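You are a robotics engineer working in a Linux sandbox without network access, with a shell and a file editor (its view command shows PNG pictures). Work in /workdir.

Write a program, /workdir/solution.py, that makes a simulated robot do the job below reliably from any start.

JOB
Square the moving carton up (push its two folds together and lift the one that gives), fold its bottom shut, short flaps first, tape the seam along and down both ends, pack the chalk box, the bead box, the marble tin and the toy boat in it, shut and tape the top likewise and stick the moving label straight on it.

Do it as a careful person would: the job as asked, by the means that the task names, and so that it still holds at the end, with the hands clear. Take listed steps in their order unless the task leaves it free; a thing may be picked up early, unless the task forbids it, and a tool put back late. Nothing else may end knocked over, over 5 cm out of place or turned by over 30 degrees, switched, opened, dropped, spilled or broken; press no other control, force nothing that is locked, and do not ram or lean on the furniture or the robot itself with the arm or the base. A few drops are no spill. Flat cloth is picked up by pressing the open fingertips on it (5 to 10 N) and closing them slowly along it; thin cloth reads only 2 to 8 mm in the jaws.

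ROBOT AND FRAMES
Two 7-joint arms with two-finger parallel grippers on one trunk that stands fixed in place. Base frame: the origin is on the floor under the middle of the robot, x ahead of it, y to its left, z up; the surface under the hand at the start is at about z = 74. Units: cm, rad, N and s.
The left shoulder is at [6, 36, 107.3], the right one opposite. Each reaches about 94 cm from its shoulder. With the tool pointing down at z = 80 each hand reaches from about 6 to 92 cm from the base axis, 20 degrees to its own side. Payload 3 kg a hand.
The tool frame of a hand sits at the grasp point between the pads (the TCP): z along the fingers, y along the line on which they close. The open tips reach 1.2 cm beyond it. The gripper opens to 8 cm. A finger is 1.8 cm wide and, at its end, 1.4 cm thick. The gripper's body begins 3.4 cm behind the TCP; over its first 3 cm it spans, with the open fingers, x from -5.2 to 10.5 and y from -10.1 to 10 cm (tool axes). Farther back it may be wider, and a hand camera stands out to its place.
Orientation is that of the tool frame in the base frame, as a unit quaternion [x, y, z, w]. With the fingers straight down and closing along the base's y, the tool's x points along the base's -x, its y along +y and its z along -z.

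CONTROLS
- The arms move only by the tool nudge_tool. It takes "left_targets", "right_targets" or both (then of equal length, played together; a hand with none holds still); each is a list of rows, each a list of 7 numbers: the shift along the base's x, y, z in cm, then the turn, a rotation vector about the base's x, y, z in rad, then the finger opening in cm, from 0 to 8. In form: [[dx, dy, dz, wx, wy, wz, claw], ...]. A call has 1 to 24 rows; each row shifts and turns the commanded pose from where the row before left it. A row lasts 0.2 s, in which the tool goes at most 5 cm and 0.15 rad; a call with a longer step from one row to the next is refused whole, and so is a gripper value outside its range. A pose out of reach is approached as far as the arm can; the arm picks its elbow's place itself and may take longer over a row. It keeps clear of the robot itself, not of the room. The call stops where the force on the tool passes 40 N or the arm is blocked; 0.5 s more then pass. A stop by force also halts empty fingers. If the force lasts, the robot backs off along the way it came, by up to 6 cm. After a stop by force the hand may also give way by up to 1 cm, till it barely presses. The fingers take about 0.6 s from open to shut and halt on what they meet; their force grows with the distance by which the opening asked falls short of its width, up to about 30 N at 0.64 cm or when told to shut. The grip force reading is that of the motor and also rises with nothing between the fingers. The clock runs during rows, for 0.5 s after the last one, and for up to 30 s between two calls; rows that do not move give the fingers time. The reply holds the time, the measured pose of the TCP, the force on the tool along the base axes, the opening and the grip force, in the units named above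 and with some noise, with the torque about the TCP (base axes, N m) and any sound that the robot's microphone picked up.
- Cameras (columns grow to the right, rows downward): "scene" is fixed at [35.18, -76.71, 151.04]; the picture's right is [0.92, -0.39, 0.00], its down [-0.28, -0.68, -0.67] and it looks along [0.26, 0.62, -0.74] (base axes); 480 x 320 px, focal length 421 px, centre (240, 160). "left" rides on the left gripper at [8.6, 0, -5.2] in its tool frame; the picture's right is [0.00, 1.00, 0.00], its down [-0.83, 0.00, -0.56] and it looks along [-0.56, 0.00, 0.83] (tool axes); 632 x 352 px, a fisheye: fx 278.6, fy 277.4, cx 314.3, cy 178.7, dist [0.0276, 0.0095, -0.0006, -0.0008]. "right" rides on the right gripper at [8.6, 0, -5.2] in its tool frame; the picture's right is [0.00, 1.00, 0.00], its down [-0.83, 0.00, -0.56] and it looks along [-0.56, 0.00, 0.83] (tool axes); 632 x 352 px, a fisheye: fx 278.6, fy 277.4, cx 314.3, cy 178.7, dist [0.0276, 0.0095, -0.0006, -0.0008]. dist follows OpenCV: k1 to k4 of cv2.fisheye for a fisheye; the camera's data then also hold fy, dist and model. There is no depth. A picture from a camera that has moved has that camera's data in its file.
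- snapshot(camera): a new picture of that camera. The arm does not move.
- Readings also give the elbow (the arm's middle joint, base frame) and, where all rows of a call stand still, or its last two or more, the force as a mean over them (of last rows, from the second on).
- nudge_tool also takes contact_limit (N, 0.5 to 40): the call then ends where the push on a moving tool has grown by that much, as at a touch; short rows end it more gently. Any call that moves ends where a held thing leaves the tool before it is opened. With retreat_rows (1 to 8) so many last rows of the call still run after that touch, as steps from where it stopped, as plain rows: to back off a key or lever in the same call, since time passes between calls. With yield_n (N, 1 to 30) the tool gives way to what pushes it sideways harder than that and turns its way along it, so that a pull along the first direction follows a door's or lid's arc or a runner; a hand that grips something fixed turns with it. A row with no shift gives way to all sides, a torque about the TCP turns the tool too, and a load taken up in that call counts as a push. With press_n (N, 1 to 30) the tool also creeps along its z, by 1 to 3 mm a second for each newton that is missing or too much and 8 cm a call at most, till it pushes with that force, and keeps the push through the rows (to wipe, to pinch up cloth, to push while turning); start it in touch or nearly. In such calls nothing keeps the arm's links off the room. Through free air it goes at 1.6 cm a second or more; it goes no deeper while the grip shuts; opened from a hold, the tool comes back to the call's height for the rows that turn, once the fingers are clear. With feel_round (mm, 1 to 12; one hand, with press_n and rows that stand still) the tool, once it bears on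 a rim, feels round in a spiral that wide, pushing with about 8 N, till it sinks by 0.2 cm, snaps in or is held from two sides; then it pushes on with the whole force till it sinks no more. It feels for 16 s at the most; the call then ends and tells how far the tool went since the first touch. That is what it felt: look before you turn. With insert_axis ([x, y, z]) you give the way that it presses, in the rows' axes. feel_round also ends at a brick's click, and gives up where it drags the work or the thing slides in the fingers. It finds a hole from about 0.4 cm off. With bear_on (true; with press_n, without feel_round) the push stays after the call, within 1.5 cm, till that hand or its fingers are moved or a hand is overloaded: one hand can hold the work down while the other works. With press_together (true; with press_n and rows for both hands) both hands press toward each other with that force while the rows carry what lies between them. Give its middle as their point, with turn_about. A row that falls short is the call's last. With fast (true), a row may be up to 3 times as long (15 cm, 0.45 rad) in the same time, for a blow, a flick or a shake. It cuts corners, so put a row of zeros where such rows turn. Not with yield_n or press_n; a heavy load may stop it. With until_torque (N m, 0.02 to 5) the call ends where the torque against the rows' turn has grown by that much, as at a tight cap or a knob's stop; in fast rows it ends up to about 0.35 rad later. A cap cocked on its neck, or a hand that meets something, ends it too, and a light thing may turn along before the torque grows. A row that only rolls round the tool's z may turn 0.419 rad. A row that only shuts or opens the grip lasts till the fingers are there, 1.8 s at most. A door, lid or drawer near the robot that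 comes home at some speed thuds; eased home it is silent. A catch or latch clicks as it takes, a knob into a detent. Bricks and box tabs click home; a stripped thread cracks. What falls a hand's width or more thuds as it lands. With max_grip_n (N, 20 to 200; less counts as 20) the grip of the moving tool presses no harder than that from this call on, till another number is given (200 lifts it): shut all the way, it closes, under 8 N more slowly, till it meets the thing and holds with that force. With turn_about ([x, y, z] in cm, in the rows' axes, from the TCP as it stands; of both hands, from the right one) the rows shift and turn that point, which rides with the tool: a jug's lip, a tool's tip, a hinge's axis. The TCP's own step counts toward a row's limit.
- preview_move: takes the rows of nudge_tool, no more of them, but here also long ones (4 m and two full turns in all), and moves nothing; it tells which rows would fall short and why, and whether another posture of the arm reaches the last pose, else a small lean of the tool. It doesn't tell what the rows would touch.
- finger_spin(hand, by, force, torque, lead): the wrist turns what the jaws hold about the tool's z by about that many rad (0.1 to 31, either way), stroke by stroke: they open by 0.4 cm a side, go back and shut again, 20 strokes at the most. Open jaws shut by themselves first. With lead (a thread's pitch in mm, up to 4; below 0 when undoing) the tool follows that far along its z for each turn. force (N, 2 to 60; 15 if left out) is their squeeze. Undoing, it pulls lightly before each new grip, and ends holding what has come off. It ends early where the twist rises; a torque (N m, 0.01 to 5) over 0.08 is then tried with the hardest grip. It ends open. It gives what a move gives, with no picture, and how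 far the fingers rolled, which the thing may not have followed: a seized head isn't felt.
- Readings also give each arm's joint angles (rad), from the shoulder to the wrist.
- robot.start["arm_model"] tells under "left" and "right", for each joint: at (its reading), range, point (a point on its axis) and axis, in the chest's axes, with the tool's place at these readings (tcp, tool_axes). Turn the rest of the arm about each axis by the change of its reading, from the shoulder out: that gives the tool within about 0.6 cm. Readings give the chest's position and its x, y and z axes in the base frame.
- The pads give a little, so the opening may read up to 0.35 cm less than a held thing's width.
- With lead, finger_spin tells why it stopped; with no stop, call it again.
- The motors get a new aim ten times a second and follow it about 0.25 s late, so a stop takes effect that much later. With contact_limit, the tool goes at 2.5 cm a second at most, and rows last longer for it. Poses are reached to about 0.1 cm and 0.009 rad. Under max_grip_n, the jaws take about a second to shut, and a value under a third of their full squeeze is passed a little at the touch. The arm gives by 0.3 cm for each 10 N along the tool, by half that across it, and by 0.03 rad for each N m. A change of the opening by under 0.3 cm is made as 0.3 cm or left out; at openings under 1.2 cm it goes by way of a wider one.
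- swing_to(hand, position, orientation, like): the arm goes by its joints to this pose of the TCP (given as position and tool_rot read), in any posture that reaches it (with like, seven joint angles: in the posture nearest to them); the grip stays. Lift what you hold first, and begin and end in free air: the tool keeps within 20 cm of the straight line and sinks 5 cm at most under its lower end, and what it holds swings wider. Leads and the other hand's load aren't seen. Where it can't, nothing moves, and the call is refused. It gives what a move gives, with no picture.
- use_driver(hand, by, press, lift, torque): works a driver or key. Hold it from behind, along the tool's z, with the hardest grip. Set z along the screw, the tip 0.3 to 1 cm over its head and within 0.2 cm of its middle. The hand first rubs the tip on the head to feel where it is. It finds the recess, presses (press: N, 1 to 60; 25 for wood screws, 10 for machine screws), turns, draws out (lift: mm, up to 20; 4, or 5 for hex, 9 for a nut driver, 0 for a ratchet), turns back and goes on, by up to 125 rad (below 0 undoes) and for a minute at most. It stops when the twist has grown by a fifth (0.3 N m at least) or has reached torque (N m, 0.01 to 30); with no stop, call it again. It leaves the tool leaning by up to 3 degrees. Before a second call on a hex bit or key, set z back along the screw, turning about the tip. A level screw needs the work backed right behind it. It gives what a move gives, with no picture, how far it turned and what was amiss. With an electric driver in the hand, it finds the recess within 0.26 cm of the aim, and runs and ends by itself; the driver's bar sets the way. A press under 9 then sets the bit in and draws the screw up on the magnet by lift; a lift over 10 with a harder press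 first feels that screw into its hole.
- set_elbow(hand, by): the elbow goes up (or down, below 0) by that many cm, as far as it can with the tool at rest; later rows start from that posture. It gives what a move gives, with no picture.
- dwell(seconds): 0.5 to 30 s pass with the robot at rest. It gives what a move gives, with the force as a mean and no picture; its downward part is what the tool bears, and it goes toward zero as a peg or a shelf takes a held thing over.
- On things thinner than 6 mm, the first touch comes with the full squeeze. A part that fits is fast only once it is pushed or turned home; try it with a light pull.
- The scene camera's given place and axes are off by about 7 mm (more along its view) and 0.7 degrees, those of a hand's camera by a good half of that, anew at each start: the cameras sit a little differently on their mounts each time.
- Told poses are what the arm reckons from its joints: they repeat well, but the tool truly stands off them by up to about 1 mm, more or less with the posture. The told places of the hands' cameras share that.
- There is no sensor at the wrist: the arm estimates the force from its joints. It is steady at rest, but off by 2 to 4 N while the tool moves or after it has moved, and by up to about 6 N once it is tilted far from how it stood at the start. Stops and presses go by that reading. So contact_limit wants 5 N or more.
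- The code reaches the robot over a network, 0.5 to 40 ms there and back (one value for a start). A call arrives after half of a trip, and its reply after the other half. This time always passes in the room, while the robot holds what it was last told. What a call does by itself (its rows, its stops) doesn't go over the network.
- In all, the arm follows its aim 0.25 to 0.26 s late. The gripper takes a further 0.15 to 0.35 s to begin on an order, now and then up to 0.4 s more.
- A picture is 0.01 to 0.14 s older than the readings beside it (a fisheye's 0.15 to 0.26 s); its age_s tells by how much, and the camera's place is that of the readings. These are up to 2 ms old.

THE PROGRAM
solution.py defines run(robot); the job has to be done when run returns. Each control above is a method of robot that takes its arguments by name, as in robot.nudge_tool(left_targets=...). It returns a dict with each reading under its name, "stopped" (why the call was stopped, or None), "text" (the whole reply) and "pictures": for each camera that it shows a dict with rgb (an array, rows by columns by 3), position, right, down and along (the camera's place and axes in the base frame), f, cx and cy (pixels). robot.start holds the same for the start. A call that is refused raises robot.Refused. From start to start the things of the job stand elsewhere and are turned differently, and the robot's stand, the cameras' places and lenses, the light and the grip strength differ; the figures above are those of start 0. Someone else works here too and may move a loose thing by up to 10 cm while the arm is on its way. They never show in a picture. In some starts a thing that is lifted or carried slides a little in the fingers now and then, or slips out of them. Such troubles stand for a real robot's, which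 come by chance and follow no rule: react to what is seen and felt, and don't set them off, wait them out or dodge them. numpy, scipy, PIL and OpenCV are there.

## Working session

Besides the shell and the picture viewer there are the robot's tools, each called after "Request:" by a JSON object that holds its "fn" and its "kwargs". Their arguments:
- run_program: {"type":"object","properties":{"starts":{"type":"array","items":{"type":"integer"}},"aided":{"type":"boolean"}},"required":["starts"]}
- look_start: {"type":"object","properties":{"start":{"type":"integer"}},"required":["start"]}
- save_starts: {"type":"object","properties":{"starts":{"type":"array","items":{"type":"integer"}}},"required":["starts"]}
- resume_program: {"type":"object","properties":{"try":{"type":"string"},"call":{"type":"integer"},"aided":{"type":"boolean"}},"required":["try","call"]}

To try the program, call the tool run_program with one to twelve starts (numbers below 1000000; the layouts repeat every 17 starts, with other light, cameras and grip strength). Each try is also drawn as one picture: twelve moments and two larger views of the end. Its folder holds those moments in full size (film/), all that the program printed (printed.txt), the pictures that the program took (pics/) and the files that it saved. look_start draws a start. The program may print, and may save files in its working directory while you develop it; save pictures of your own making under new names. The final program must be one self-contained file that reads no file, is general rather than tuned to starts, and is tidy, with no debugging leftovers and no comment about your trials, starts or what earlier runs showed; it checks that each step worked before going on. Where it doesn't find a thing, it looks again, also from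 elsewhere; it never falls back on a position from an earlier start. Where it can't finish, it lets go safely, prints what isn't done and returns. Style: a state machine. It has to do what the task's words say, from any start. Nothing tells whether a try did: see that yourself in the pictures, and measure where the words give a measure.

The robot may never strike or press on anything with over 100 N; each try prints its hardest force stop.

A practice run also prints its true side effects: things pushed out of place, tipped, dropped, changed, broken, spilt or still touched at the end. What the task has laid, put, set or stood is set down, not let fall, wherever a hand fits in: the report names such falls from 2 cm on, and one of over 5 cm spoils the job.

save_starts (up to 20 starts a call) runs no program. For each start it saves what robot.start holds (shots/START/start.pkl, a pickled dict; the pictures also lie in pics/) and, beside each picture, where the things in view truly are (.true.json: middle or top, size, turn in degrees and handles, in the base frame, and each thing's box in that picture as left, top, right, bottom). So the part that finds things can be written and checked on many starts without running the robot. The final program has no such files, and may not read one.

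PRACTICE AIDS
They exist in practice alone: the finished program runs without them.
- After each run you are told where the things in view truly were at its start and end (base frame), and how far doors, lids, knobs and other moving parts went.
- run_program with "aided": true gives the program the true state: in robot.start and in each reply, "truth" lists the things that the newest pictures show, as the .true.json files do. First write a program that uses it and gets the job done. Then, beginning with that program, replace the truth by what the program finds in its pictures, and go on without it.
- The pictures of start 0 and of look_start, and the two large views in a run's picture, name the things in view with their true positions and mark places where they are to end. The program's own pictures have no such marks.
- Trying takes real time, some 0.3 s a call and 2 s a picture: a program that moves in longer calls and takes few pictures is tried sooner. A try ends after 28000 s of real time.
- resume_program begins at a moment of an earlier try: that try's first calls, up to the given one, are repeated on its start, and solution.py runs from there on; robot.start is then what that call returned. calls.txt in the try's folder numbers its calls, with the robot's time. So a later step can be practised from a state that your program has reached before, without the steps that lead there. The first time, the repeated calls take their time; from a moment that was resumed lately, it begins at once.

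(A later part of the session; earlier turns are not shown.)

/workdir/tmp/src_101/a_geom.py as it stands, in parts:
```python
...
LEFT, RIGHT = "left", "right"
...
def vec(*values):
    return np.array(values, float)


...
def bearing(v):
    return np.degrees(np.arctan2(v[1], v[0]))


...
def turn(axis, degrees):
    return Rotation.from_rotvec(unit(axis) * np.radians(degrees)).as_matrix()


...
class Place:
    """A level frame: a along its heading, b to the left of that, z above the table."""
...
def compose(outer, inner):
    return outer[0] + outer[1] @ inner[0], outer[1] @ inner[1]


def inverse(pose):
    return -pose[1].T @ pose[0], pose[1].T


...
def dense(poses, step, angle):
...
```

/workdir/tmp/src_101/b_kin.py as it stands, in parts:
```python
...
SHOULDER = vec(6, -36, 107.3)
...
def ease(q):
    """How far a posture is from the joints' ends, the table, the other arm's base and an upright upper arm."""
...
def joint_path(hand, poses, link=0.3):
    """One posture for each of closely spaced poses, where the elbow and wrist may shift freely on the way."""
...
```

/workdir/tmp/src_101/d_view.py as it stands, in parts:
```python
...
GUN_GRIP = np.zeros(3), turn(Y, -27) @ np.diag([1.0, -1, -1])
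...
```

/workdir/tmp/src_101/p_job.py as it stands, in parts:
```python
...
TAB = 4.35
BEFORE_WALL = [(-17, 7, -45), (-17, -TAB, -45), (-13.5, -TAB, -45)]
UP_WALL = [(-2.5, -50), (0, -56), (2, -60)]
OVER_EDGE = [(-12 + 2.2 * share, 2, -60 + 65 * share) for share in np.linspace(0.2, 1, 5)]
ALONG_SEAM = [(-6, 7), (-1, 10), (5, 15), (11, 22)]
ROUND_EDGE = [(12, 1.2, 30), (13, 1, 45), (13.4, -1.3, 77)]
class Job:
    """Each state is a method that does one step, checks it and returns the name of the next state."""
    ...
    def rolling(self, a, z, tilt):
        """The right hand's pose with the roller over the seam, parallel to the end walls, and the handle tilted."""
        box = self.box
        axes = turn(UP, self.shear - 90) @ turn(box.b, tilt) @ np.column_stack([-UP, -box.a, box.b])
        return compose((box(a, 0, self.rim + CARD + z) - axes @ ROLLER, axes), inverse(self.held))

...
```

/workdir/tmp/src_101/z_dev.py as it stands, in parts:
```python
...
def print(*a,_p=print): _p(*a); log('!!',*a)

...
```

View /workdir/tmp/m.png

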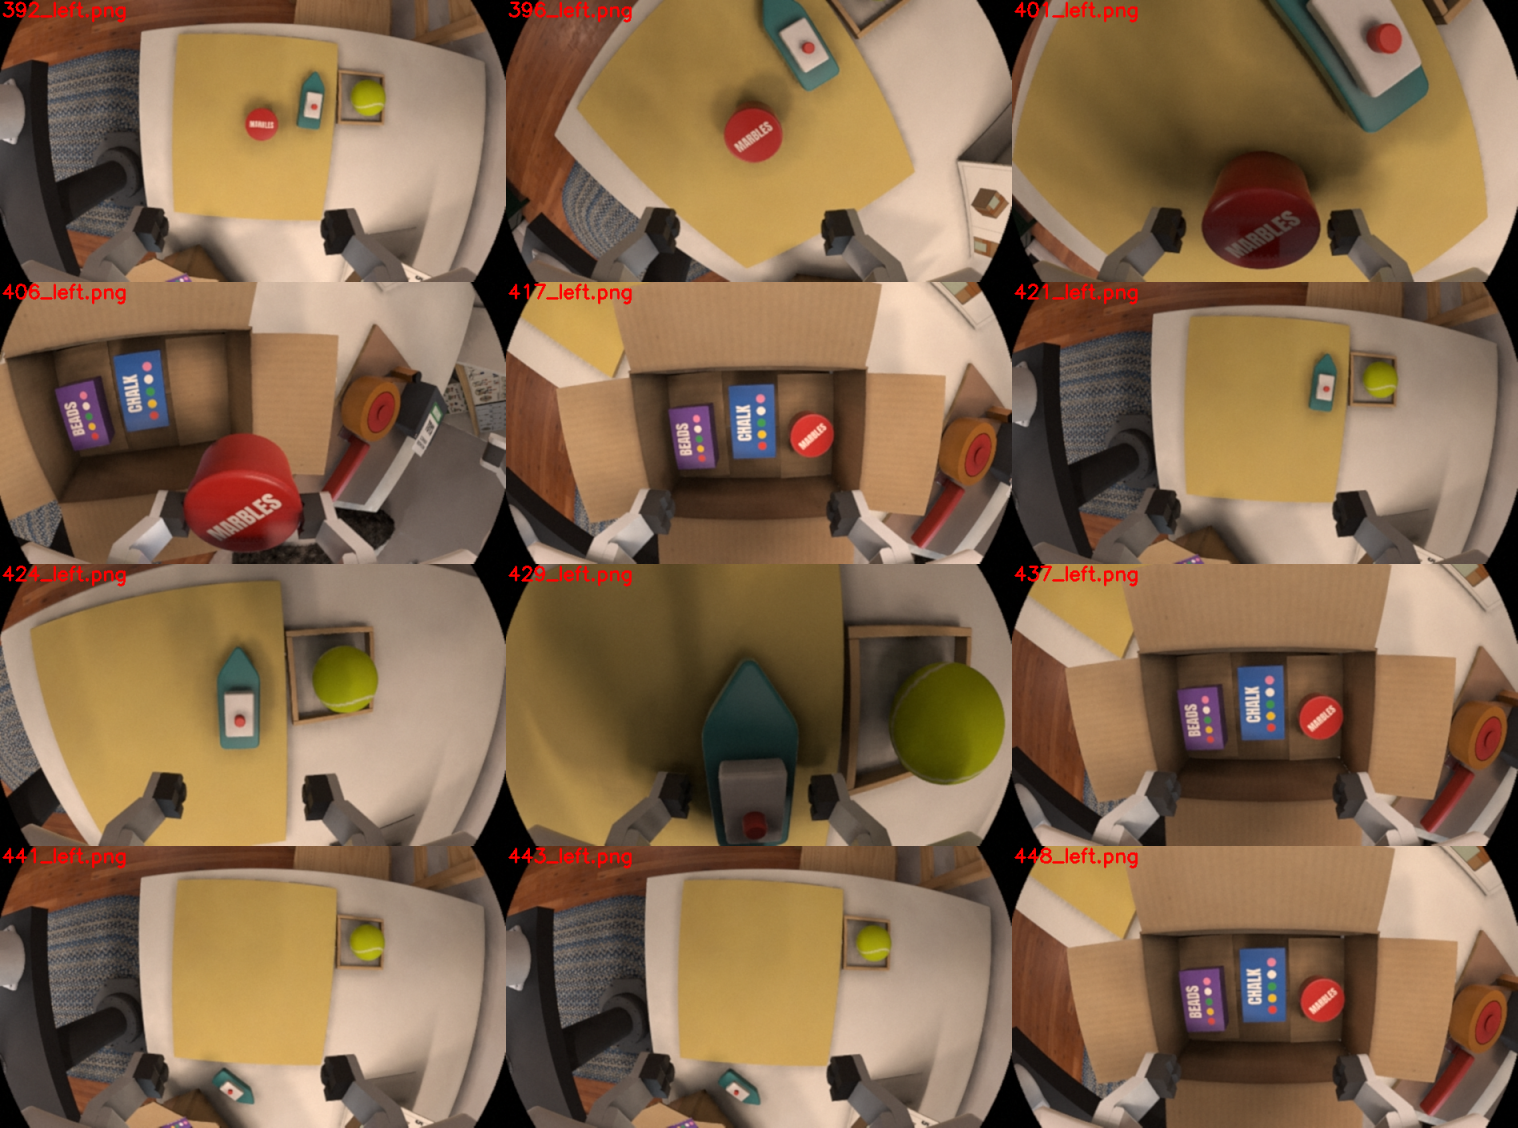

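```bash
cd /workdir && sed -n 279,500p src/p_job.py
```

```text
            self.see_box(HANDS, [(-24, 0), (0,)] * 2, (50, 90))
            return "square"
        return "check_flat"

    def square(self):
        """Holds both long flaps, shears the walls past square and back, and bends these flaps outward."""
        arms, hold, free = self.arms, {hand: PINCH for hand in HANDS}, [h for h in HANDS if not self.pinches(h)]
        nearer = np.clip(np.linalg.norm((self.work() - SHOULDER * MIRROR[LEFT])[:2]) - 67, 0, 7)

        def pinching(hand, box, shear, bend=0.0, opening=0):
            side = SIDE[hand]
            crease = box(side * (hold[hand] - 7.5 * cos(shear)), -side * 7.675 * sin(shear), self.rim - 0.1)
            tilt = turn(box.a, side * bend)
            return crease + 5.8 * tilt @ UP, tilt @ leaning(side * box.a, 12), opening

        def both(stages):
            return {hand: [pinching(hand, self.work.moved(a=nearer * bend / 55), shear, bend) for shear, bend in stages]
                    for hand in HANDS}

        arms.enter({hand: [raised(pinching(hand, self.box, self.shear, 0, 5), 12 * UP + 6 * SIDE[hand] * self.box.a),
                           *both([(70, 0), (90, 55)])[hand]] for hand in free})
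        guesses = [(*self.box.values, self.shear + more, *self.flaps) for more in (0, 5)]
        box, shear, _ = self.eyes.box(free, True, guesses)
        if LEFT not in free:
            hold[LEFT] = box.local(arms.pose(LEFT)[0])[0] + 7.5 * cos(shear)
        take = {hand: pinching(hand, box, shear, -self.flaps[1 + SIDE[hand]], 5) for hand in free}
        arms.move({hand: [raised(take[hand], 6 * UP + 1.2 * SIDE[hand] * box.a), take[hand]] for hand in free}, step=3)
        self.pinch(free)
        past = 136 + (shear > 70) * (90 - shear) / 3 if shear < 90 else 50
        arms.move(both([(s, 0) for s in [*steps(shear, past, 8), past, past, *steps(past, 90, 8)]]), step=2)
        arms.move(both([(90, bend) for bend in (15, 30, 45, 55, 55, 40, 20)]), strict=False)
        arms.grip({hand: 5 for hand in HANDS})
        self.box, self.shear, self.flaps = self.work.moved(a=nearer * 20 / 55), 90, vec(-24, 0, -24, 0)
        arms.move({hand: [withdrawn(arms.aim[hand], 5), self.over_box(hand)] for hand in HANDS}, strict=False)
        return "check_open"

    def check_open(self):
        """Looks how the upper flaps stand, and picks the step that they call for."""
        self.see_box(HANDS, [(-24 if self.bottom_up else -65, 0, *FOLDED)] * 4)
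        long, short = self.flaps[::2], self.flaps[1::2]
        if self.bottom_up and max(self.flaps) < 20 and abs(self.shear - 90) > 2 + 2 * self.visits["square"]:
            return "square"
        self.done(SQUARING)
        leeway = 2 if self.visits["fold_long"] or self.visits["spread"] > 2 else 4.5
        if min(short) > -20 and not self.box.near(self.work, leeway, 10) and self.visits["put_back"] < 3:
            return "put_back"
        if self.toys and not self.bottom_up:
            return "spread" if max(self.flaps) > -40 else "take_toy"
        if min(short) < 30:
            return "spread" if max(long) > 10 else "fold_short"
        return "fold_long"

    def crease(self, flap, along=0.0, height=0.0):
        """A point on a flap's crease, and the way outward from there."""
        half, way = FLAPS[flap]
        outward = heading(self.box.yaw + way)
        return self.box(along, 0, self.rim + height) + half * outward, outward

    def fold_short(self):
        arms, flap = self.arms, {LEFT: 3, RIGHT: 1}

        def at(angle, out=0.0, up=0.0):
            poses, reach = {}, np.interp(angle, [0, 130], [6.3, 5])
            for hand in HANDS:
                crease, outward = self.crease(flap[hand], 0, up - 0.1)
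                poses[hand] = folding(crease + out * outward, outward, angle, reach)
            return poses

        first = min(0, *self.flaps[1::2]) - 3
        fold = [at(angle) for angle in [*steps(first, 130, 9), 130, *steps(130, 70, 15)]]
        arms.enter(together([at(first, 2, 7), *fold]))
        arms.move(together([at(first, 2, 3)]))
        self.confirm_box(HANDS)
        arms.move(together([at(first, 2), *fold]), step=1.5)
        arms.move(together([at(70, 5, 10)]))
        self.flaps[1::2] = FOLDED[1]
        return "check_open"

    def clamp(self, height, roll):
        arms, self.stage = self.arms, vec(*self.box.values, height, roll)
        near = together([clamping(self.stage, *apart) for apart in ((-2.5, 16), (-3, 3), (-0.8, 0))])
        arms.enter(near)
        arms.move({hand: near[hand][1:2] for hand in HANDS})
        self.confirm_box(HANDS)
        arms.move({hand: near[hand][2:] for hand in HANDS}, hold=2)
        free = arms.force(LEFT) - arms.force(RIGHT)
        for self.squeeze in (0.35, 0.5, 0.65, 0.8):
            arms.move(together([clamping(self.stage, self.squeeze)]), step=0.15, hold=2)
            if (arms.force(LEFT) - arms.force(RIGHT) - free) @ self.box.a / 2 > 11:
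                return
        raise Trouble("the carton is not between the hands")

    def carry(self, place, height, roll=180):
        """Moves the clamped carton in small steps, which keep the hands equally far apart."""
        first, self.stage = self.stage, vec(*place.values, height, roll)
        way = np.linspace(first, self.stage, int(max(np.abs(self.stage - first) / (1.2, 1.2, 2.5, 1.2, 4))) + 2)
        self.arms.move(together([clamping(stage, self.squeeze) for stage in way[1:]]))

    def put_back(self):
        """Returns a carton that has been moved to the place where the arms can tape it."""
        self.clamp(CLAMPED[self.bottom_up], 180)
        self.carry(self.box, CLAMPED[self.bottom_up] + 3)
        return "set_down"

    def set_down(self):
        """With the left elbow up, its wrist stays clear of the joints' ends on the way down."""
        arms, self.box = self.arms, self.work
        arms.call("set_elbow", hand=LEFT, by=20)
        for lift in (3, 0.8):
            self.carry(self.box, CLAMPED[self.bottom_up] + lift)
        arms.move(together([clamping(self.stage, squeeze, -0.8) for squeeze in (self.squeeze, -0.5)]), step=0.2)
        arms.move(together([clamping(self.stage, *apart) for apart in ((-3, 2), (-6, 19))]), strict=False)
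        return "check_open"

    def straddling(self, height, aside=0.0):
        """The left hand's pose with a finger on each long flap."""
        box = self.box
        return touching(box(8, aside, self.rim + CARD + height), leaning(box.a, 25), vec(0.9, 0, 1.2), 8)

    def fold_long(self):
        """The right hand holds the short flaps till the first long flap covers them; the left ends up holding all."""
        arms, box = self.arms, self.box
        flap = {LEFT: 2, RIGHT: 0}
        first = {hand: min(0, self.flaps[flap[hand]]) - 3 for hand in HANDS}

        def at(hand, angle):
            return folding(*self.crease(flap[hand], 6.5 * SIDE[hand]), angle,
                           np.interp(angle, [0, 60, 100], [6.9, 6, 5.6]), np.interp(angle, [0, 60], [0, 28]))

        def beside(hand, height):
            return raised(at(hand, first[hand]), height * UP - 2 * SIDE[hand] * box.b)

        def holding(height):
            covered = self.flaps[flap[RIGHT]] > 10
            return beside(RIGHT, height) if covered else (box(0, 4.3, self.rim + 1.2 + height), leaning(box.b), 8)

        arms.enter({LEFT: [beside(LEFT, 7), at(LEFT, 0), at(LEFT, 92)], RIGHT: [holding(14), at(RIGHT, 92)]})
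        arms.move({LEFT: [beside(LEFT, 3)], RIGHT: [holding(5)]})
        self.confirm_box(HANDS)
        arms.move({LEFT: [beside(LEFT, 0)], RIGHT: [holding(-0.5)]}, step=1.2)
        arms.move({LEFT: [at(LEFT, angle) for angle in steps(first[LEFT], 65, 9)]}, step=1.2)
        arms.move({RIGHT: [raised(arms.aim[RIGHT], 4 * UP + 1.5 * box.b), raised(holding(10), 4 * box.b),
                           beside(RIGHT, 8), beside(RIGHT, 0)]}, step=3)
        arms.move({LEFT: [at(LEFT, angle) for angle in steps(65, 94, 9)]}, step=1.2)
        arms.move({RIGHT: [at(RIGHT, angle) for angle in steps(first[RIGHT], 94, 9)]}, step=1.2, hold=2)
        arms.move({LEFT: [raised(arms.aim[LEFT], 4 * UP - 2 * box.b),
                          raised(arms.aim[LEFT], 13 * UP - 4 * box.b + 8 * box.a)]}, step=2.5)
        return "hold_shut"

    def hold_shut(self):
        arms, self.flaps, self.taped = self.arms, vec(*SHUT), False
        arms.enter({LEFT: [self.straddling(13, -1.5), self.straddling(0)]}, TABLE + self.rim + 9)
        arms.move({LEFT: [self.straddling(7.5, -1.5)]})
        arms.move({LEFT: [self.straddling(3, -1.5), self.straddling(1)]}, step=1)
        arms.move({LEFT: [self.straddling(-0.4)]}, step=0.3, hold=1)
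        self.holding_down = arms.pose(LEFT)[0]
        arms.move({RIGHT: [raised(arms.aim[RIGHT], 3 * UP), raised(arms.aim[RIGHT], 12 * UP - 6 * self.box.a)]},
                  strict=False)
        if not self.see_box([RIGHT], [(-24, 90), (90,)] * 2, leeway=3) or min(self.flaps) < 60:
            raise Trouble("the flaps are not held shut")
        return "take_gun"

    def take_gun(self):
        arms, eyes = self.arms, self.eyes
        if arms.load:
            return "return_gun"

        def grip(place, height=0.0):
            return (*compose(place.pose(eyes.gun_height(place) + height), GUN_GRIP), 7)

        gun = self.gun or Place(eyes.boards["brown"].x - 5, eyes.boards["brown"].y + 5, 0)
        if arms.lost is not None:
            gun = Place(*arms.lost[:2], gun.yaw)
        arms.enter({RIGHT: [grip(gun, 24), grip(gun)]})
        gun = eyes.gun(gun, 26)
        arms.enter({RIGHT: [grip(gun, 24), grip(gun)]})
        posture = arms.joints(RIGHT)
        arms.move({RIGHT: [withdrawn(grip(gun), 9)]})
        gun = eyes.gun(gun, 20)
        arms.move({RIGHT: [withdrawn(grip(gun), 9), withdrawn(grip(gun), 5)]})
        arms.move({RIGHT: [grip(gun)]}, step=0.5, contact_limit=12)
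        eyes.confirm("tape gun", [RIGHT], partial(level, GUN, eyes.gun_height(gun)), "red", gun.values)
        arms.grip({RIGHT: 0}, hold=3)
        if not 1.6 < arms.opening(RIGHT) < 2.8:
            raise Trouble("the tape gun's handle is not between the fingers")
        self.held = eyes.gun_in_hand(lying=True)
        self.gun = gun if arms.lost is None else self.gun
        arms.load, arms.lost = RIGHT, None
        arms.move({RIGHT: [grip(gun, height)[:2] for height in (1, 4)]}, step=3)
        arms.glide(RIGHT, [grip(gun, height)[:2] for height in (13, 24)], posture)
        return "return_gun" if self.taped else "aim_gun"

    def rolling(self, a, z, tilt):
        """The right hand's pose with the roller over the seam, parallel to the end walls, and the handle tilted."""
        box = self.box
        axes = turn(UP, self.shear - 90) @ turn(box.b, tilt) @ np.column_stack([-UP, -box.a, box.b])
        return compose((box(a, 0, self.rim + CARD + z) - axes @ ROLLER, axes), inverse(self.held))

    def seam_postures(self):
        """The right arm's postures before the first wall and where the roller comes down on the top."""
        lead, rest = (dense([self.rolling(*stage) for stage in stages], 2.5, 0.1) for stages in (
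            [*BEFORE_WALL, *((-12.3, *stage) for stage in UP_WALL), *OVER_EDGE],
            [*((a, 1, tilt) for a, tilt in ALONG_SEAM), *ROUND_EDGE, (12.3, -TAB, 77), (12.4, -TAB, 30)]))
        path = joint_path(RIGHT, lead + rest)
        if path is None:
            raise Trouble("the right arm cannot follow the seam")
        return path[0], path[len(lead) - 1]

    def aim_gun(self):
        """Any stop of the right hand on its way to the gun has made the left one give way, so that bears down anew."""
        self.arms.move({LEFT: [raised(self.arms.aim[LEFT], self.holding_down - self.arms.pose(LEFT)[0])]}, step=0.3)
        self.arms.route(RIGHT, self.seam_postures()[0], max(92, TABLE + self.rim + 4.3), GUN_POINTS)
        self.held = self.eyes.gun_in_hand()
        self.arms.move({RIGHT: [self.rolling(*stage) for stage in BEFORE_WALL[1:]]}, step=3, hold=3)
        return "tape"

    def tape(self):
        """One strip up the first end, along the seam and down the other end, while the left hand holds the carton.

        Once the tape has stuck there is no way back, so a move that ends early does not end the strip.
        """
        arms, box, posture, self.taped = self.arms, self.box, self.seam_postures()[1], True
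```

```bash
cd /workdir && cat dev/verify.py; ls runs | grep -E "start(2|19|36|53|70|87|206|223|240|257|274|291|308|325|342|1005|1022)$" | tr '\n' ' '; grep -l "cannot follow" runs/*/printed.txt
```

```text
"""verify.py RUN : for final-build runs; the taped bottom (m1) and the finished top (m2), unrolled"""
exec(open('/workdir/dev/lib.py').read())
M=Rotation.from_matrix(np.array([[0,1,0],[-.83,0,-.56],[-.56,0,.83]]).T).as_matrix()
def pic(f):
    p=json.load(open(f[:-4]+'.json')); p['rgb']=cv2.imread(f)[...,::-1].copy(); return p
def hand(p):
    A=Rotation.from_matrix(np.column_stack([p[k] for k in('right','down','along')])).as_matrix()@M.T
    return np.array(p['position'])-A@vec(8.6,0,-5.2),A,8
def pair(fs,i,C):
    l,r=pic(fs[i]),pic(fs[i+1]); out=[View(C[LEFT],l,hand(l),hand(r)),View(C[RIGHT],r,hand(r),hand(l))]
    out[0].raw,out[1].raw=l['rgb'],r['rgb']; return out,hand(l)[0],hand(r)[0]
def unrolled(fs,i,C,up,name):
    (L,R),l,r=pair(fs,i,C); rim=RIM[up]+CARD
    f=Eyes.locate('carton',partial(standing_carton,up),'card',[L,R],[(*((l+r)/2)[:2],bearing(l-r),90,90,90,90,90)],(3,3,10,10,15,15,15,15),0.3); B=f.place; res=12
    patch=lambda v,P:v.sample(v.raw,v.project(P))
    b=np.arange(8.5,-8.5,-1/res)[:,None,None]; z=np.arange(-7,0,1/res)[None,:,None]; a=np.arange(-11.35,11.35,1/res)[None,:,None]
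    row=[patch(R,B(-11.35,0,rim)+b*B.b+z*UP),patch(R,B(0,0,rim)+b*B.b+a[:,:a.shape[1]//2]*B.a),patch(L,B(0,0,rim)+b*B.b+a[:,a.shape[1]//2:]*B.a),patch(L,B(11.35,0,rim)+b*B.b+z[:,::-1]*UP)]
    im=np.concatenate(row,1).astype(np.float32); im=np.clip(im*150/np.median(im[...,0]),0,255).astype(np.uint8); cv2.putText(im,name,(2,14),0,.5,(255,0,0),2); return im
bot,top,toys=[],[],[]
for d in sorted(glob.glob('runs/%s_start*'%sys.argv[1])):
    fs=[f for f in sorted(glob.glob(d+'/pics/*.png'),key=num) if num(f)>0]; calls=[l.split()[-1] for l in open(d+'/calls.txt')]; C=cams(); pair(fs,0,C); name=d.split('start')[1]
    pairs=[i for i in range(len(fs)-1) if 'left' in fs[i] and num(fs[i+1])==num(fs[i])+1 and 'right' in fs[i+1]]
    try:
        n=calls[:calls.index('set_elbow')].count('snapshot')
        bot.append(unrolled(fs,[i for i in pairs if i<n][-2],C,True,name))
        top.append(unrolled(fs,pairs[-1],C,False,name))
        k=max(i for i in range(len(fs)-3) if 'left' in fs[i] and i>n and i+1 in pairs and i+3 in pairs and i+5 in pairs and i-1 not in pairs)
        im=pic(fs[k])['rgb'][20:300,130:500].copy(); cv2.putText(im,name,(2,14),0,.5,(255,0,0),2); toys.append(im)
    except Exception as e: print(name,repr(e))
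show(bot,3,.8); os.rename('tmp/m.png','tmp/m1.png'); show(top,3,.8); os.rename('tmp/m.png','tmp/m2.png'); show(toys,4,.7); os.rename('tmp/m.png','tmp/m3.png')
042_start19 059_start36 066_start53 067_start53 070_start87 077_start308 078_start325 082_start342 084_start1005 088_start1022 runs/069_start76/printed.txt
runs/076_start299/printed.txt
runs/077_start307/printed.txt
runs/101_start1039/printed.txt
```

```bash
cd /workdir && cat src/b_kin.py; python3 - <<'EOF'
calls=[l.split() for l in open('/workdir/runs/101_start1039/calls.txt')]
print(' '.join('%s:%s%s'%(c[0],c[1][:-2],{'n':'','s':'','p':'p'}.get(c[-1][0],'')+('S' if c[-1]=='snapshot' else 'W' if c[-1]=='swing_to' else 'E' if c[-1]=='set_elbow' else '')) for c in calls[100:330]))
EOF
```

```text
# ---------------------------------------------------------------- arm kinematics (the left arm mirrors the right)

JOINT_LOW = vec(-2.86, -1.73, -2.86, 0.1, -2.86, -0.58, -3.65)
JOINT_HIGH = vec(2.86, 1.73, 2.86, 3.04, 2.86, 3.12, 2.08)
SHOULDER = vec(6, -36, 107.3)
UPPER_ARM, FOREARM, WRIST = vec(8.25, 0, 31.6), vec(-8.25, 0, 38.4), vec(-8.8, 0, 20.7)
MIRROR = {LEFT: vec(1, -1, 1), RIGHT: vec(1, 1, 1)}
HAND_POINTS = np.array([[0, 0, 1.2], [0, 10, -3.4], [0, -10, -3.4], [11, 0, -5], [0, 0, -14]])


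def mirrored(hand, pose):
    m = MIRROR[hand]
    return pose[0] * m, pose[1] * np.outer(m, m)


def about_z(q):
    c, s, o = np.cos(q), np.sin(q), np.zeros_like(q)
    return np.moveaxis(np.array([[c, -s, o], [s, c, o], [o, o, o + 1]]), (0, 1), (-2, -1))


def about_y(q):
    c, s, o = np.cos(q), np.sin(q), np.zeros_like(q)
    return np.moveaxis(np.array([[c, o, s], [o, o + 1, o], [-s, o, c]]), (0, 1), (-2, -1))


def forward(q):
    """Tool position and orientation, elbow, wrist and link orientations of the right arm."""
    links = [about_z(q[..., 0])]
    for i, about in enumerate((about_y, about_z, about_y, about_z, about_y, about_z), 1):
        links.append(links[-1] @ about(q[..., i]))
    elbow = SHOULDER + links[2] @ UPPER_ARM
    wrist = elbow + links[3] @ FOREARM
    return wrist + links[5] @ WRIST, links[6], elbow, wrist, links


def postures(hand, pose, samples=160):
    """The postures that reach a pose with the second joint positive, over the range of the last joint."""
    p, axes = mirrored(hand, pose)
    q7 = np.linspace(JOINT_LOW[6], JOINT_HIGH[6], samples)
    link6 = axes @ about_z(-q7)
    wrist = p - SHOULDER - link6 @ WRIST
    upper, fore = np.linalg.norm(UPPER_ARM), np.linalg.norm(FOREARM)
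    found = []
    with np.errstate(invalid="ignore", divide="ignore"):
        q4 = 0.467 + np.arccos(((wrist ** 2).sum(1) - upper ** 2 - fore ** 2) / (2 * upper * fore))
        in4, in6 = about_y(-q4) @ UPPER_ARM + FOREARM, np.einsum("nji,nj->ni", link6, wrist)
        roll = np.arcsin(-in6[:, 1] / in4[:, 0])
        for q5 in (roll, (2 * np.pi - roll) % (2 * np.pi) - np.pi):
            q6 = np.arctan2(in4[:, 0] * np.cos(q5), in4[:, 2]) - np.arctan2(in6[:, 0], in6[:, 2])
            q6 = (q6 + 2) % (2 * np.pi) - 2
            m = link6 @ about_y(-q6) @ about_z(-q5) @ about_y(-q4)
            found.append(np.stack([np.arctan2(m[:, 1, 2], m[:, 0, 2]), np.arccos(m[:, 2, 2]),
                                   np.arctan2(m[:, 2, 1], -m[:, 2, 0]), q4, q5, q6, q7], 1))
        q = np.concatenate(found)
        return q[((q > JOINT_LOW) & (q < JOINT_HIGH)).all(1)]


def ease(q):
    """How far a posture is from the joints' ends, the table, the other arm's base and an upright upper arm."""
    _, _, elbow, wrist, _ = forward(q)
    other_base = np.linalg.norm(wrist[..., :2] - vec(6, 36), axis=-1)
    return np.minimum.reduce([np.minimum(q - JOINT_LOW, JOINT_HIGH - q).min(-1), (elbow[..., 2] - 96) / 30,
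                              (wrist[..., 2] - 83) / 20, (other_base - 18) / 20, (-14 - elbow[..., 1]) / 30,
                              q[..., 1] - 0.1])


def follow(hand, q, poses):
    """The least ease on the way, and the last posture, of arms that follow poses with the least joint motion."""
    worst = ease(q)
    for pose in dense(poses, 3, 0.12):
        p, axes = mirrored(hand, pose)
        for last in (False, False, True):
            tcp, now, elbow, wrist, links = forward(q)
            error = np.c_[(p - tcp) / 30, Rotation.from_matrix(axes @ now.transpose(0, 2, 1)).as_rotvec()]
            if last:
                worst = np.minimum(worst, ease(q) - 20 * np.linalg.norm(error, axis=1))
                break
            axis = np.stack([link[..., 1 if i % 2 else 2] for i, link in enumerate(links)], 1)
            origin = np.stack([elbow * 0 + SHOULDER] * 3 + [elbow, wrist, wrist, tcp], 1)
            jt = np.concatenate([np.cross(axis, tcp[:, None] - origin) / 30, axis], 2)
            q = q + (jt @ np.linalg.solve(jt.transpose(0, 2, 1) @ jt + 1e-4 * np.eye(6), error[..., None]))[..., 0]
    return worst, q


def best_ease(hand, poses):
    choices = postures(hand, poses[0], 60)
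    return follow(hand, choices, poses)[0].max() if len(choices) else -np.inf


def body_points(hand, q, load=None):
    tcp, axes, elbow, wrist, _ = forward(q)
    points = (HAND_POINTS if load is None else np.r_[HAND_POINTS, load]) * MIRROR[hand]
    points = tcp[..., None, :] + np.einsum("...ij,nj->...ni", axes, points)
    return np.concatenate([points, np.stack([elbow, (elbow + wrist) / 2, wrist], -2)], -2) * MIRROR[hand]


def stops(first, last):
    """Postures on the straight way between two, so close that the tool neither swings wide nor sags between them."""
    tcp = forward(np.linspace(first, last, 11))[0]
    wide = np.linalg.norm(tcp - np.linspace(tcp[0], tcp[-1], 11), axis=1).max()
    if wide < 14 and tcp[:, 2].min() > min(tcp[0, 2], tcp[-1, 2]) - 3 and np.abs(last - first).max() < 2.5:
        return [last]
    return stops(first, (first + last) / 2) + stops((first + last) / 2, last)


def joint_path(hand, poses, link=0.3):
    """One posture for each of closely spaced poses, where the elbow and wrist may shift freely on the way."""
    found = [postures(hand, pose, 240) for pose in poses]
    if not all(len(q) for q in found):
        return None
    stage = np.concatenate([np.full(len(q), i) for i, q in enumerate(found)])
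    q = np.concatenate(found)
    room = ease(q)
    pairs = cKDTree(np.c_[q, stage * link * 0.6]).query_pairs(link * 1.2, output_type="ndarray")
    pairs = pairs[(np.abs(np.diff(stage[pairs], axis=1))[:, 0] <= 1) & (room[pairs].min(1) > 0.03)]
    cost = (np.linalg.norm(q[pairs[:, 0]] - q[pairs[:, 1]], axis=1) + 0.02) * (1 + (0.3 / room[pairs].min(1)) ** 2)
    total, before, _ = dijkstra(coo_matrix((cost, pairs.T), (len(q),) * 2), False, np.flatnonzero(stage == 0),
                                return_predecessors=True, min_only=True)
    ends = np.flatnonzero(stage == len(poses) - 1)
    node = ends[np.argmin(total[ends])]
    if not np.isfinite(total[node]):
        return None
    path = {}
    while node >= 0:
        path[stage[node]] = q[node]
        node = before[node]
    return [path[i] for i in range(len(poses))]


101:130 102:130S 103:132 104:133 105:138 106:142 107:144 108:146 109:146p 110:146p 111:147 112:147S 113:147S 114:147p 115:147p 116:149 117:150 118:150S 119:150S 120:156 121:158 122:159 123:159p 124:159p 125:160 126:160S 127:160S 128:161p 129:162 130:162p 131:165 132:169W 133:170 134:170p 135:171 136:172 137:172S 138:172S 139:174 140:177 141:180 142:181 143:185 144:187 145:187p 146:190 147:191 148:193 149:195 150:197 151:197p 152:200 153:200S 154:200p 155:202 156:202S 157:202p 158:203 159:204 160:205S 161:206 162:208 163:208S 164:210 165:210S 166:211 167:213W 168:214W 169:215 170:217W 171:219W 172:219S 173:222 174:223 175:224 176:225 177:226 178:228 179:229 180:230 181:231 182:233 183:234W 184:236W 185:237W 186:239W 187:240W 188:241 189:242 190:243 191:244 192:245 193:246 194:250 195:253 196:257 197:261 198:262 199:264 200:266 201:267 202:268 203:269 204:270 205:272 206:273 207:274 208:275 209:279 210:280 211:282 212:284 213:284p 214:288 215:288S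 216:290 217:293 218:294 219:295 220:296W 221:297W 222:298S 223:298p 224:298p 225:301 226:301S 227:301S 228:301p 229:302 230:302p 231:304 232:304p 233:306 234:307 235:308 236:308S 237:308S 238:309 239:312 240:313 241:315 242:318 243:324 244:329 245:330E 246:333 247:334 248:337 249:339 250:339p 251:341 252:343W 253:345W 254:346 255:346p 256:346p 257:351 258:352 259:352S 260:352S 261:353p 262:354 263:354p 264:357 265:361W 266:362 267:362p 268:363 269:364 270:364S 271:364S 272:370 273:372 274:372p 275:372p 276:375 277:375S 278:375S 279:376p 280:376p 281:377 282:378 283:378S 284:378S 285:383 286:386 287:386p 288:386p 289:387 290:387S 291:387S 292:388p 293:388p 294:390 295:390S 296:390p 297:393 298:393S 299:394p 300:394 301:395 302:398 303:398S 304:399 305:401 306:401p 307:406 308:406S 309:406S 310:407 311:408S 312:411 313:414 314:415 315:418 316:418p 317:419 318:419S 319:419p 320:419p 321:422 322:422S 323:422p 324:425 325:425S 326:425p 327:426 328:427 329:430 330:430S
```

```bash
cd /workdir && cat > tmp/sp.py <<'EOF'
exec(open('/workdir/dev/lib.py').read())
def poses(j):
    return [dense([j.rolling(*stage) for stage in stages], 2.5, 0.1) for stages in (
            [*BEFORE_WALL, *((-12.3, *stage) for stage in UP_WALL), *OVER_EDGE],
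            [*((a, 1, tilt) for a, tilt in ALONG_SEAM), *ROUND_EDGE, (12.3, -TAB, 77), (12.4, -TAB, 30)])]
def mk(x,y,yaw,shear=92.5,up=False,along=0,pitch=0):
    j=Job.__new__(Job); j.box=Place(x,y,yaw); j.shear=shear; j.bottom_up=up; j.held=compose(inverse(GUN_GRIP),(vec(along,0,0),turn(Y,pitch))); return j
def ok(j):
    a,b=poses(j); p=joint_path(RIGHT,a+b)
    return None if p is None else ease(np.array(p)).min()
if __name__=='__main__':
  for shear in (90,92.5,95):
    for yaw in (122,124,126,128,130):
        print(shear,yaw,[ ('%.2f'%r if r is not None else 'None') for r in (ok(mk(58.1,-4.5,yaw,shear,False,al,pi)) for al,pi in ((0,0),(0,-4),(0,4),(1,0),(-1,0),(0,10),(0,-10)))])
EOF
time python3 tmp/sp.py; python3 - <<'EOF'
calls=[l.split() for l in open('/workdir/runs/101_start1039/calls.txt')]
print(' '.join('%s:%s%s'%(c[0],c[1][:-2],{'n':'','s':'','p':'p'}.get(c[-1][0],'')+('S' if c[-1]=='snapshot' else 'W' if c[-1]=='swing_to' else 'E' if c[-1]=='set_elbow' else '')) for c in calls[440:570]))
EOF
```

```text
90 122 ['0.21', '0.21', '0.20', '0.19', '0.22', '0.17', '0.14']
90 124 ['0.22', '0.22', '0.21', '0.21', '0.23', '0.18', '0.16']
90 126 ['0.23', '0.24', '0.23', '0.22', '0.24', '0.20', 'None']
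90 128 ['0.25', '0.23', '0.23', '0.22', '0.26', '0.22', 'None']
90 130 ['0.24', '0.24', '0.24', '0.23', '0.25', '0.23', 'None']
92.5 122 ['0.22', '0.23', '0.21', '0.21', '0.23', '0.19', '0.07']
92.5 124 ['0.23', '0.22', '0.23', '0.22', '0.24', '0.20', '0.15']
92.5 126 ['0.23', '0.24', '0.23', '0.22', '0.24', '0.22', '0.15']
92.5 128 ['0.25', 'None', '0.24', '0.24', '0.25', '0.23', '0.15']
92.5 130 ['0.26', '0.24', '0.26', '0.25', '0.27', '0.25', '0.14']
95 122 ['0.24', '0.23', '0.23', '0.21', '0.25', '0.20', '0.15']
95 124 ['0.23', '0.24', '0.23', '0.22', '0.24', '0.22', '0.15']
95 126 ['0.25', '0.25', '0.24', '0.24', '0.25', '0.23', '0.15']
95 128 ['0.26', '0.24', '0.26', '0.25', '0.27', '0.25', '0.14']
95 130 ['None', '0.26', '0.27', '0.25', '0.26', '0.26', '0.13']
441:575 442:575S 443:575p 444:576 445:578 446:578S 447:579 448:581 449:581S 450:583 451:583S 452:584 453:586W 454:587W 455:588 456:589 457:589p 458:590 459:590S 460:592 461:595 462:596 463:597 464:599W 465:600W 466:600S 467:600p 468:601 469:601S 470:601p 471:602 472:604 473:604S 474:605 475:607 476:607S 477:610 478:610S 479:611 480:612W 481:613W 482:614 483:615 484:616p 485:616 486:616S 487:619 488:621 489:623 490:624 491:626W 492:627W 493:627S 494:627p 495:628 496:628S 497:628p 498:629 499:631 500:631S 501:632 502:634 503:634S 504:636 505:636S 506:637 507:639W 508:640W 509:641 510:642 511:642p 512:643 513:643S 514:646 515:648 516:649 517:650 518:652W 519:653W 520:653S 521:654p 522:654 523:654S 524:655p 525:655 526:657 527:657S 528:658 529:661 530:661S 531:663 532:663S 533:664 534:665W 535:666W 536:667 537:670W 538:672W 539:672S 540:674 541:675 542:677 543:678 544:679 545:680 546:681 547:682 548:683 549:686 550:687W 551:688W 552:690W 553:691W 554:693W 555:694 556:695 557:696 558:697 559:698 560:699 561:703 562:706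 563:710 564:714 565:715 566:717 567:718 568:719 569:721 570:722
real	0m9.538s
user	0m9.148s
sys	0m0.198s
```

```bash
cd /workdir && cat > tmp/sp2.py <<'EOF'
src=open('/workdir/tmp/sp.py').read().replace("if __name__=='__main__':","if 0:"); exec(src)
from multiprocessing import Pool
import time
_post=postures
def one(seed):
    global postures
    r=np.random.default_rng(seed)
    x=r.choice([58,58,58,60,62,63]); y=r.uniform(-12,5)
    yaw=bearing(vec(x,y,0)-SHOULDER)+95-(x-55)*.15
    j=mk(x+r.normal()*.5,y+r.normal()*.5,yaw+r.normal()*1.5,90+r.normal()*2+1.5,r.random()<.5,r.normal()*.4,r.normal()*3*(r.random()<.4))
    a,b=poses(j); out=[]
    for n,link in ((240,.3),(240,.45),(720,.3)):
        postures=lambda h,p,s=0:_post(h,p,n)
        t=time.time(); p=joint_path(RIGHT,a+b,link); out.append((np.nan if p is None else ease(np.array(p)).min(), None if p is None else np.r_[p[0],p[len(a)-1]],time.time()-t))
    return (x,y),out
if __name__=='__main__':
    R=Pool(4).map(one,range(400))
    E=np.array([[o[0] for o in r[1]] for r in R]); print(np.isnan(E).mean(0)*100, np.nanmin(E,0)*100, np.nanmedian(E,0)*100, np.mean([[o[2] for o in r[1]] for r in R],0)*10)
    for k in (1,2):
        d=[np.abs(r[1][0][1]-r[1][k][1]).max() for r in R if r[1][0][1] is not None and r[1][k][1] is not None]; print(k,np.percentile(d,[50,90,99,100]))
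    for r in R:
        if np.isnan(r[1][0][0]): print(np.array(r[0]),['%.2f'%o[0] for o in r[1]])
EOF
nproc; time OMP_NUM_THREADS=1 python3 tmp/sp2.py
```

```text
2
[0.8 0.  0. ] [8.2 9.1 8.9] [25.  25.1 25.3] [ 1.8  2.1 10.6]
1 [0.  0.1 0.1 0.3]
2 [0.  0.1 0.2 0.2]
[62. -4.] ['nan', '0.23', '0.23']
[58.  -6.6] ['nan', '0.26', '0.26']
[58.  -7.3] ['nan', '0.26', '0.27']
real	2m26.546s
user	4m23.123s
sys	0m19.147s
```

```bash
cd /workdir; cat dev/mk.py dev/main.py dev/x_drop.py; sed -n 1,153p src/a_geom.py | grep -n "def \|^[A-Z]" ; grep -n "import" src/a_geom.py
```

```text
#!/usr/bin/env python3
# mk.py [stop=STATE] [from=RUN:STATE[:k]] [extra files]
import sys,glob,base64,os,py_compile
os.chdir('/workdir'); o=dict(a.split('=') for a in sys.argv[1:] if '=' in a); extra=[a for a in sys.argv[1:] if '=' not in a]
ck=''
if 'from' in o:
    r,st,*k=o['from'].split(':'); d=glob.glob('runs/%s*'%r)[0]; f=sorted(glob.glob(d+'/ck_*_%s.pkl'%st),key=lambda f:int(os.path.basename(f).split('_')[1]))[int(k[0]) if k else -1]
    ck=base64.b64encode(open(f,'rb').read()).decode(); print('resume',os.path.basename(d),int(os.path.basename(f).split('_')[1]))
src=''.join(open(f).read() for f in sorted(glob.glob('src/[a-y]_*.py'))+['src/z_dev.py']+extra+['dev/main.py'])
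open('solution.py','w').write(src+'\nSTOP=%r\nCHECK=%r\n'%(o.get('stop'),ck)); py_compile.compile('solution.py',doraise=True)

RENAME={'find_toy':'take_toy'}
def run(robot):
    import base64
    job=Job(robot); state='survey'
    for t in robot.start.get('truth') or []: TRUTH[t['name']]=dict(t,n=0)
    if CHECK:
        ck=pickle.loads(base64.b64decode(CHECK)); state=ck['state']; NCALL[0]=ck['n']; TRUTH.update(ck['truth'])
        un=lambda v:Place(*v[1:]) if isinstance(v,tuple) and len(v)==4 and isinstance(v[0],str) and v[0]=='Place' else {k:un(x) for k,x in v.items()} if isinstance(v,dict) else v
        job.__dict__.update(un(ck['job'])); job.visits=Counter(job.visits); job.arms.load,job.arms.lost=ck.get('load',(None,None)); job.toys=[t for t in TOYS if t.name in ck.get('toys',[t.name])]; state=RENAME.get(state,state); job.arms.aim,job.arms.claw=ck['aim'] or job.arms.aim,ck['claw'] or job.arms.claw; job.arms.lost=job.arms.aim[LEFT][0] if isinstance(job.arms.lost,str) else job.arms.lost; [job.eyes.cameras[h].__dict__.update(ck['cams'][h]) for h in HANDS]; job.eyes.__dict__.update(un(ck['eyes']))
    else: pickle.dump(robot.start,open('start.pkl','wb'))
    pk=lambda v:('Place',v.x,v.y,v.yaw) if isinstance(v,Place) else {k:pk(x) for k,x in v.items() if k not in('arms','eyes','toys')} if isinstance(v,dict) else v
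    while state:
        STATE[0]=state; log('==',state,NCALL[0],'%.0fs'%job.arms.readings['t'])
        pickle.dump(dict(toys=[t.name for t in job.toys],state=state,n=NCALL[0],truth=TRUTH,job=pk(job.__dict__),cams={h:c.__dict__ for h,c in job.eyes.cameras.items()},eyes=pk({k:v for k,v in job.eyes.__dict__.items() if k not in('cameras','first','fits','newest')}),aim=job.arms.aim,load=(job.arms.load,job.arms.lost),claw=job.arms.claw),open('ck_%03d_%s.pkl'%(NCALL[0],state),'wb'))
        if state==STOP or not hasattr(job,state): break
        try: state=job.step(state) if hasattr(job,'step') else getattr(job,state)()
        except Exception: log(traceback.format_exc()[-900:]); break

# ---- test harness: lets go of toys on the way to the carton, to make fallen toys
DROPS=[]   # (toy name, a, b, yaw of the toy from the carton's length, height of the TCP)
def _dropping(self,_o=Job.pack_toy):
    toy=self.toys[0]
    if DROPS and DROPS[0][0] in toy.name:
        _,a,b,yaw,z=DROPS.pop(0); arms=self.arms
        now=bearing(arms.aim[LEFT][1][:,0]); yaw=self.box.yaw+yaw; yaw=now+wrap(yaw-now,180)
        arms.enter({LEFT:[(self.box(a,b,max(z,20)),leaning(heading(yaw),-toy.slot[4]))]},90)
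        if z<20: arms.move({LEFT:[(self.box(a,b,z),leaning(heading(yaw),-toy.slot[4]))]})
        arms.grip({LEFT:8},hold=5,strict=False); arms.load,arms.lost=None,arms.aim[LEFT][0]; self.visits.clear(); self.visits['take_toy']=1
        raise Trouble('test: let go')
    return _o(self)
Job.pack_toy=_dropping
3:Lengths are in cm and angles in degrees, joint angles in rad. A pose is a pair (position, rotation matrix).
18:LEFT, RIGHT = "left", "right"
19:HANDS = (LEFT, RIGHT)
20:SIDE, OTHER = {LEFT: 1, RIGHT: -1}, {LEFT: RIGHT, RIGHT: LEFT}
21:X, Y, UP = np.eye(3)
22:TABLE = 74.0
23:WALL, FLAP, CARD = 10.1, 7.6, 0.35      # the carton is 22 by 15 inside
24:RIM = {True: 17.7, False: 10.35}        # height of its upper creases, bottom up or not
25:PINCH = 8.0                             # where a long flap is held, from its middle
26:BOARD = 1.1
27:FINGER_ROOM = 3.0
36:def vec(*values):
40:def unit(v):
44:def sin(degrees):
48:def cos(degrees):
52:def steps(first, last, size):
56:def heading(degrees):
60:def bearing(v):
64:def wrap(degrees, period=360):
68:def turn(axis, degrees):
72:def tool(fingers, camera):
79:def leaning(camera, degrees=0.0):
87:    def __init__(self, x, y, yaw):
92:    def __call__(self, a=0.0, b=0.0, z=0.0):
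95:    def local(self, point):
99:    def pose(self, z=0.0):
102:    def moved(self, a=0.0, b=0.0, yaw=0.0):
105:    def near(self, other, distance, angle):
108:    def covers(self, other, half_a, half_b):
111:    def facing(self, yaw, period=180):
116:def compose(outer, inner):
120:def inverse(pose):
124:def raised(pose, shift):
128:def withdrawn(pose, distance):
132:def leg(first, second):
137:def advanced(pose, by):
141:def pieces(by, step, angle):
145:def dense(poses, step, angle):
5:from collections import Counter, namedtuple
6:from contextlib import suppress
7:from functools import partial, reduce
8:from itertools import islice, product
10:import cv2
11:import numpy as np
12:from scipy.optimize import least_squares
13:from scipy.sparse import coo_matrix
14:from scipy.sparse.csgraph import dijkstra
15:from scipy.spatial import cKDTree
16:from scipy.spatial.transform import Rotation
```

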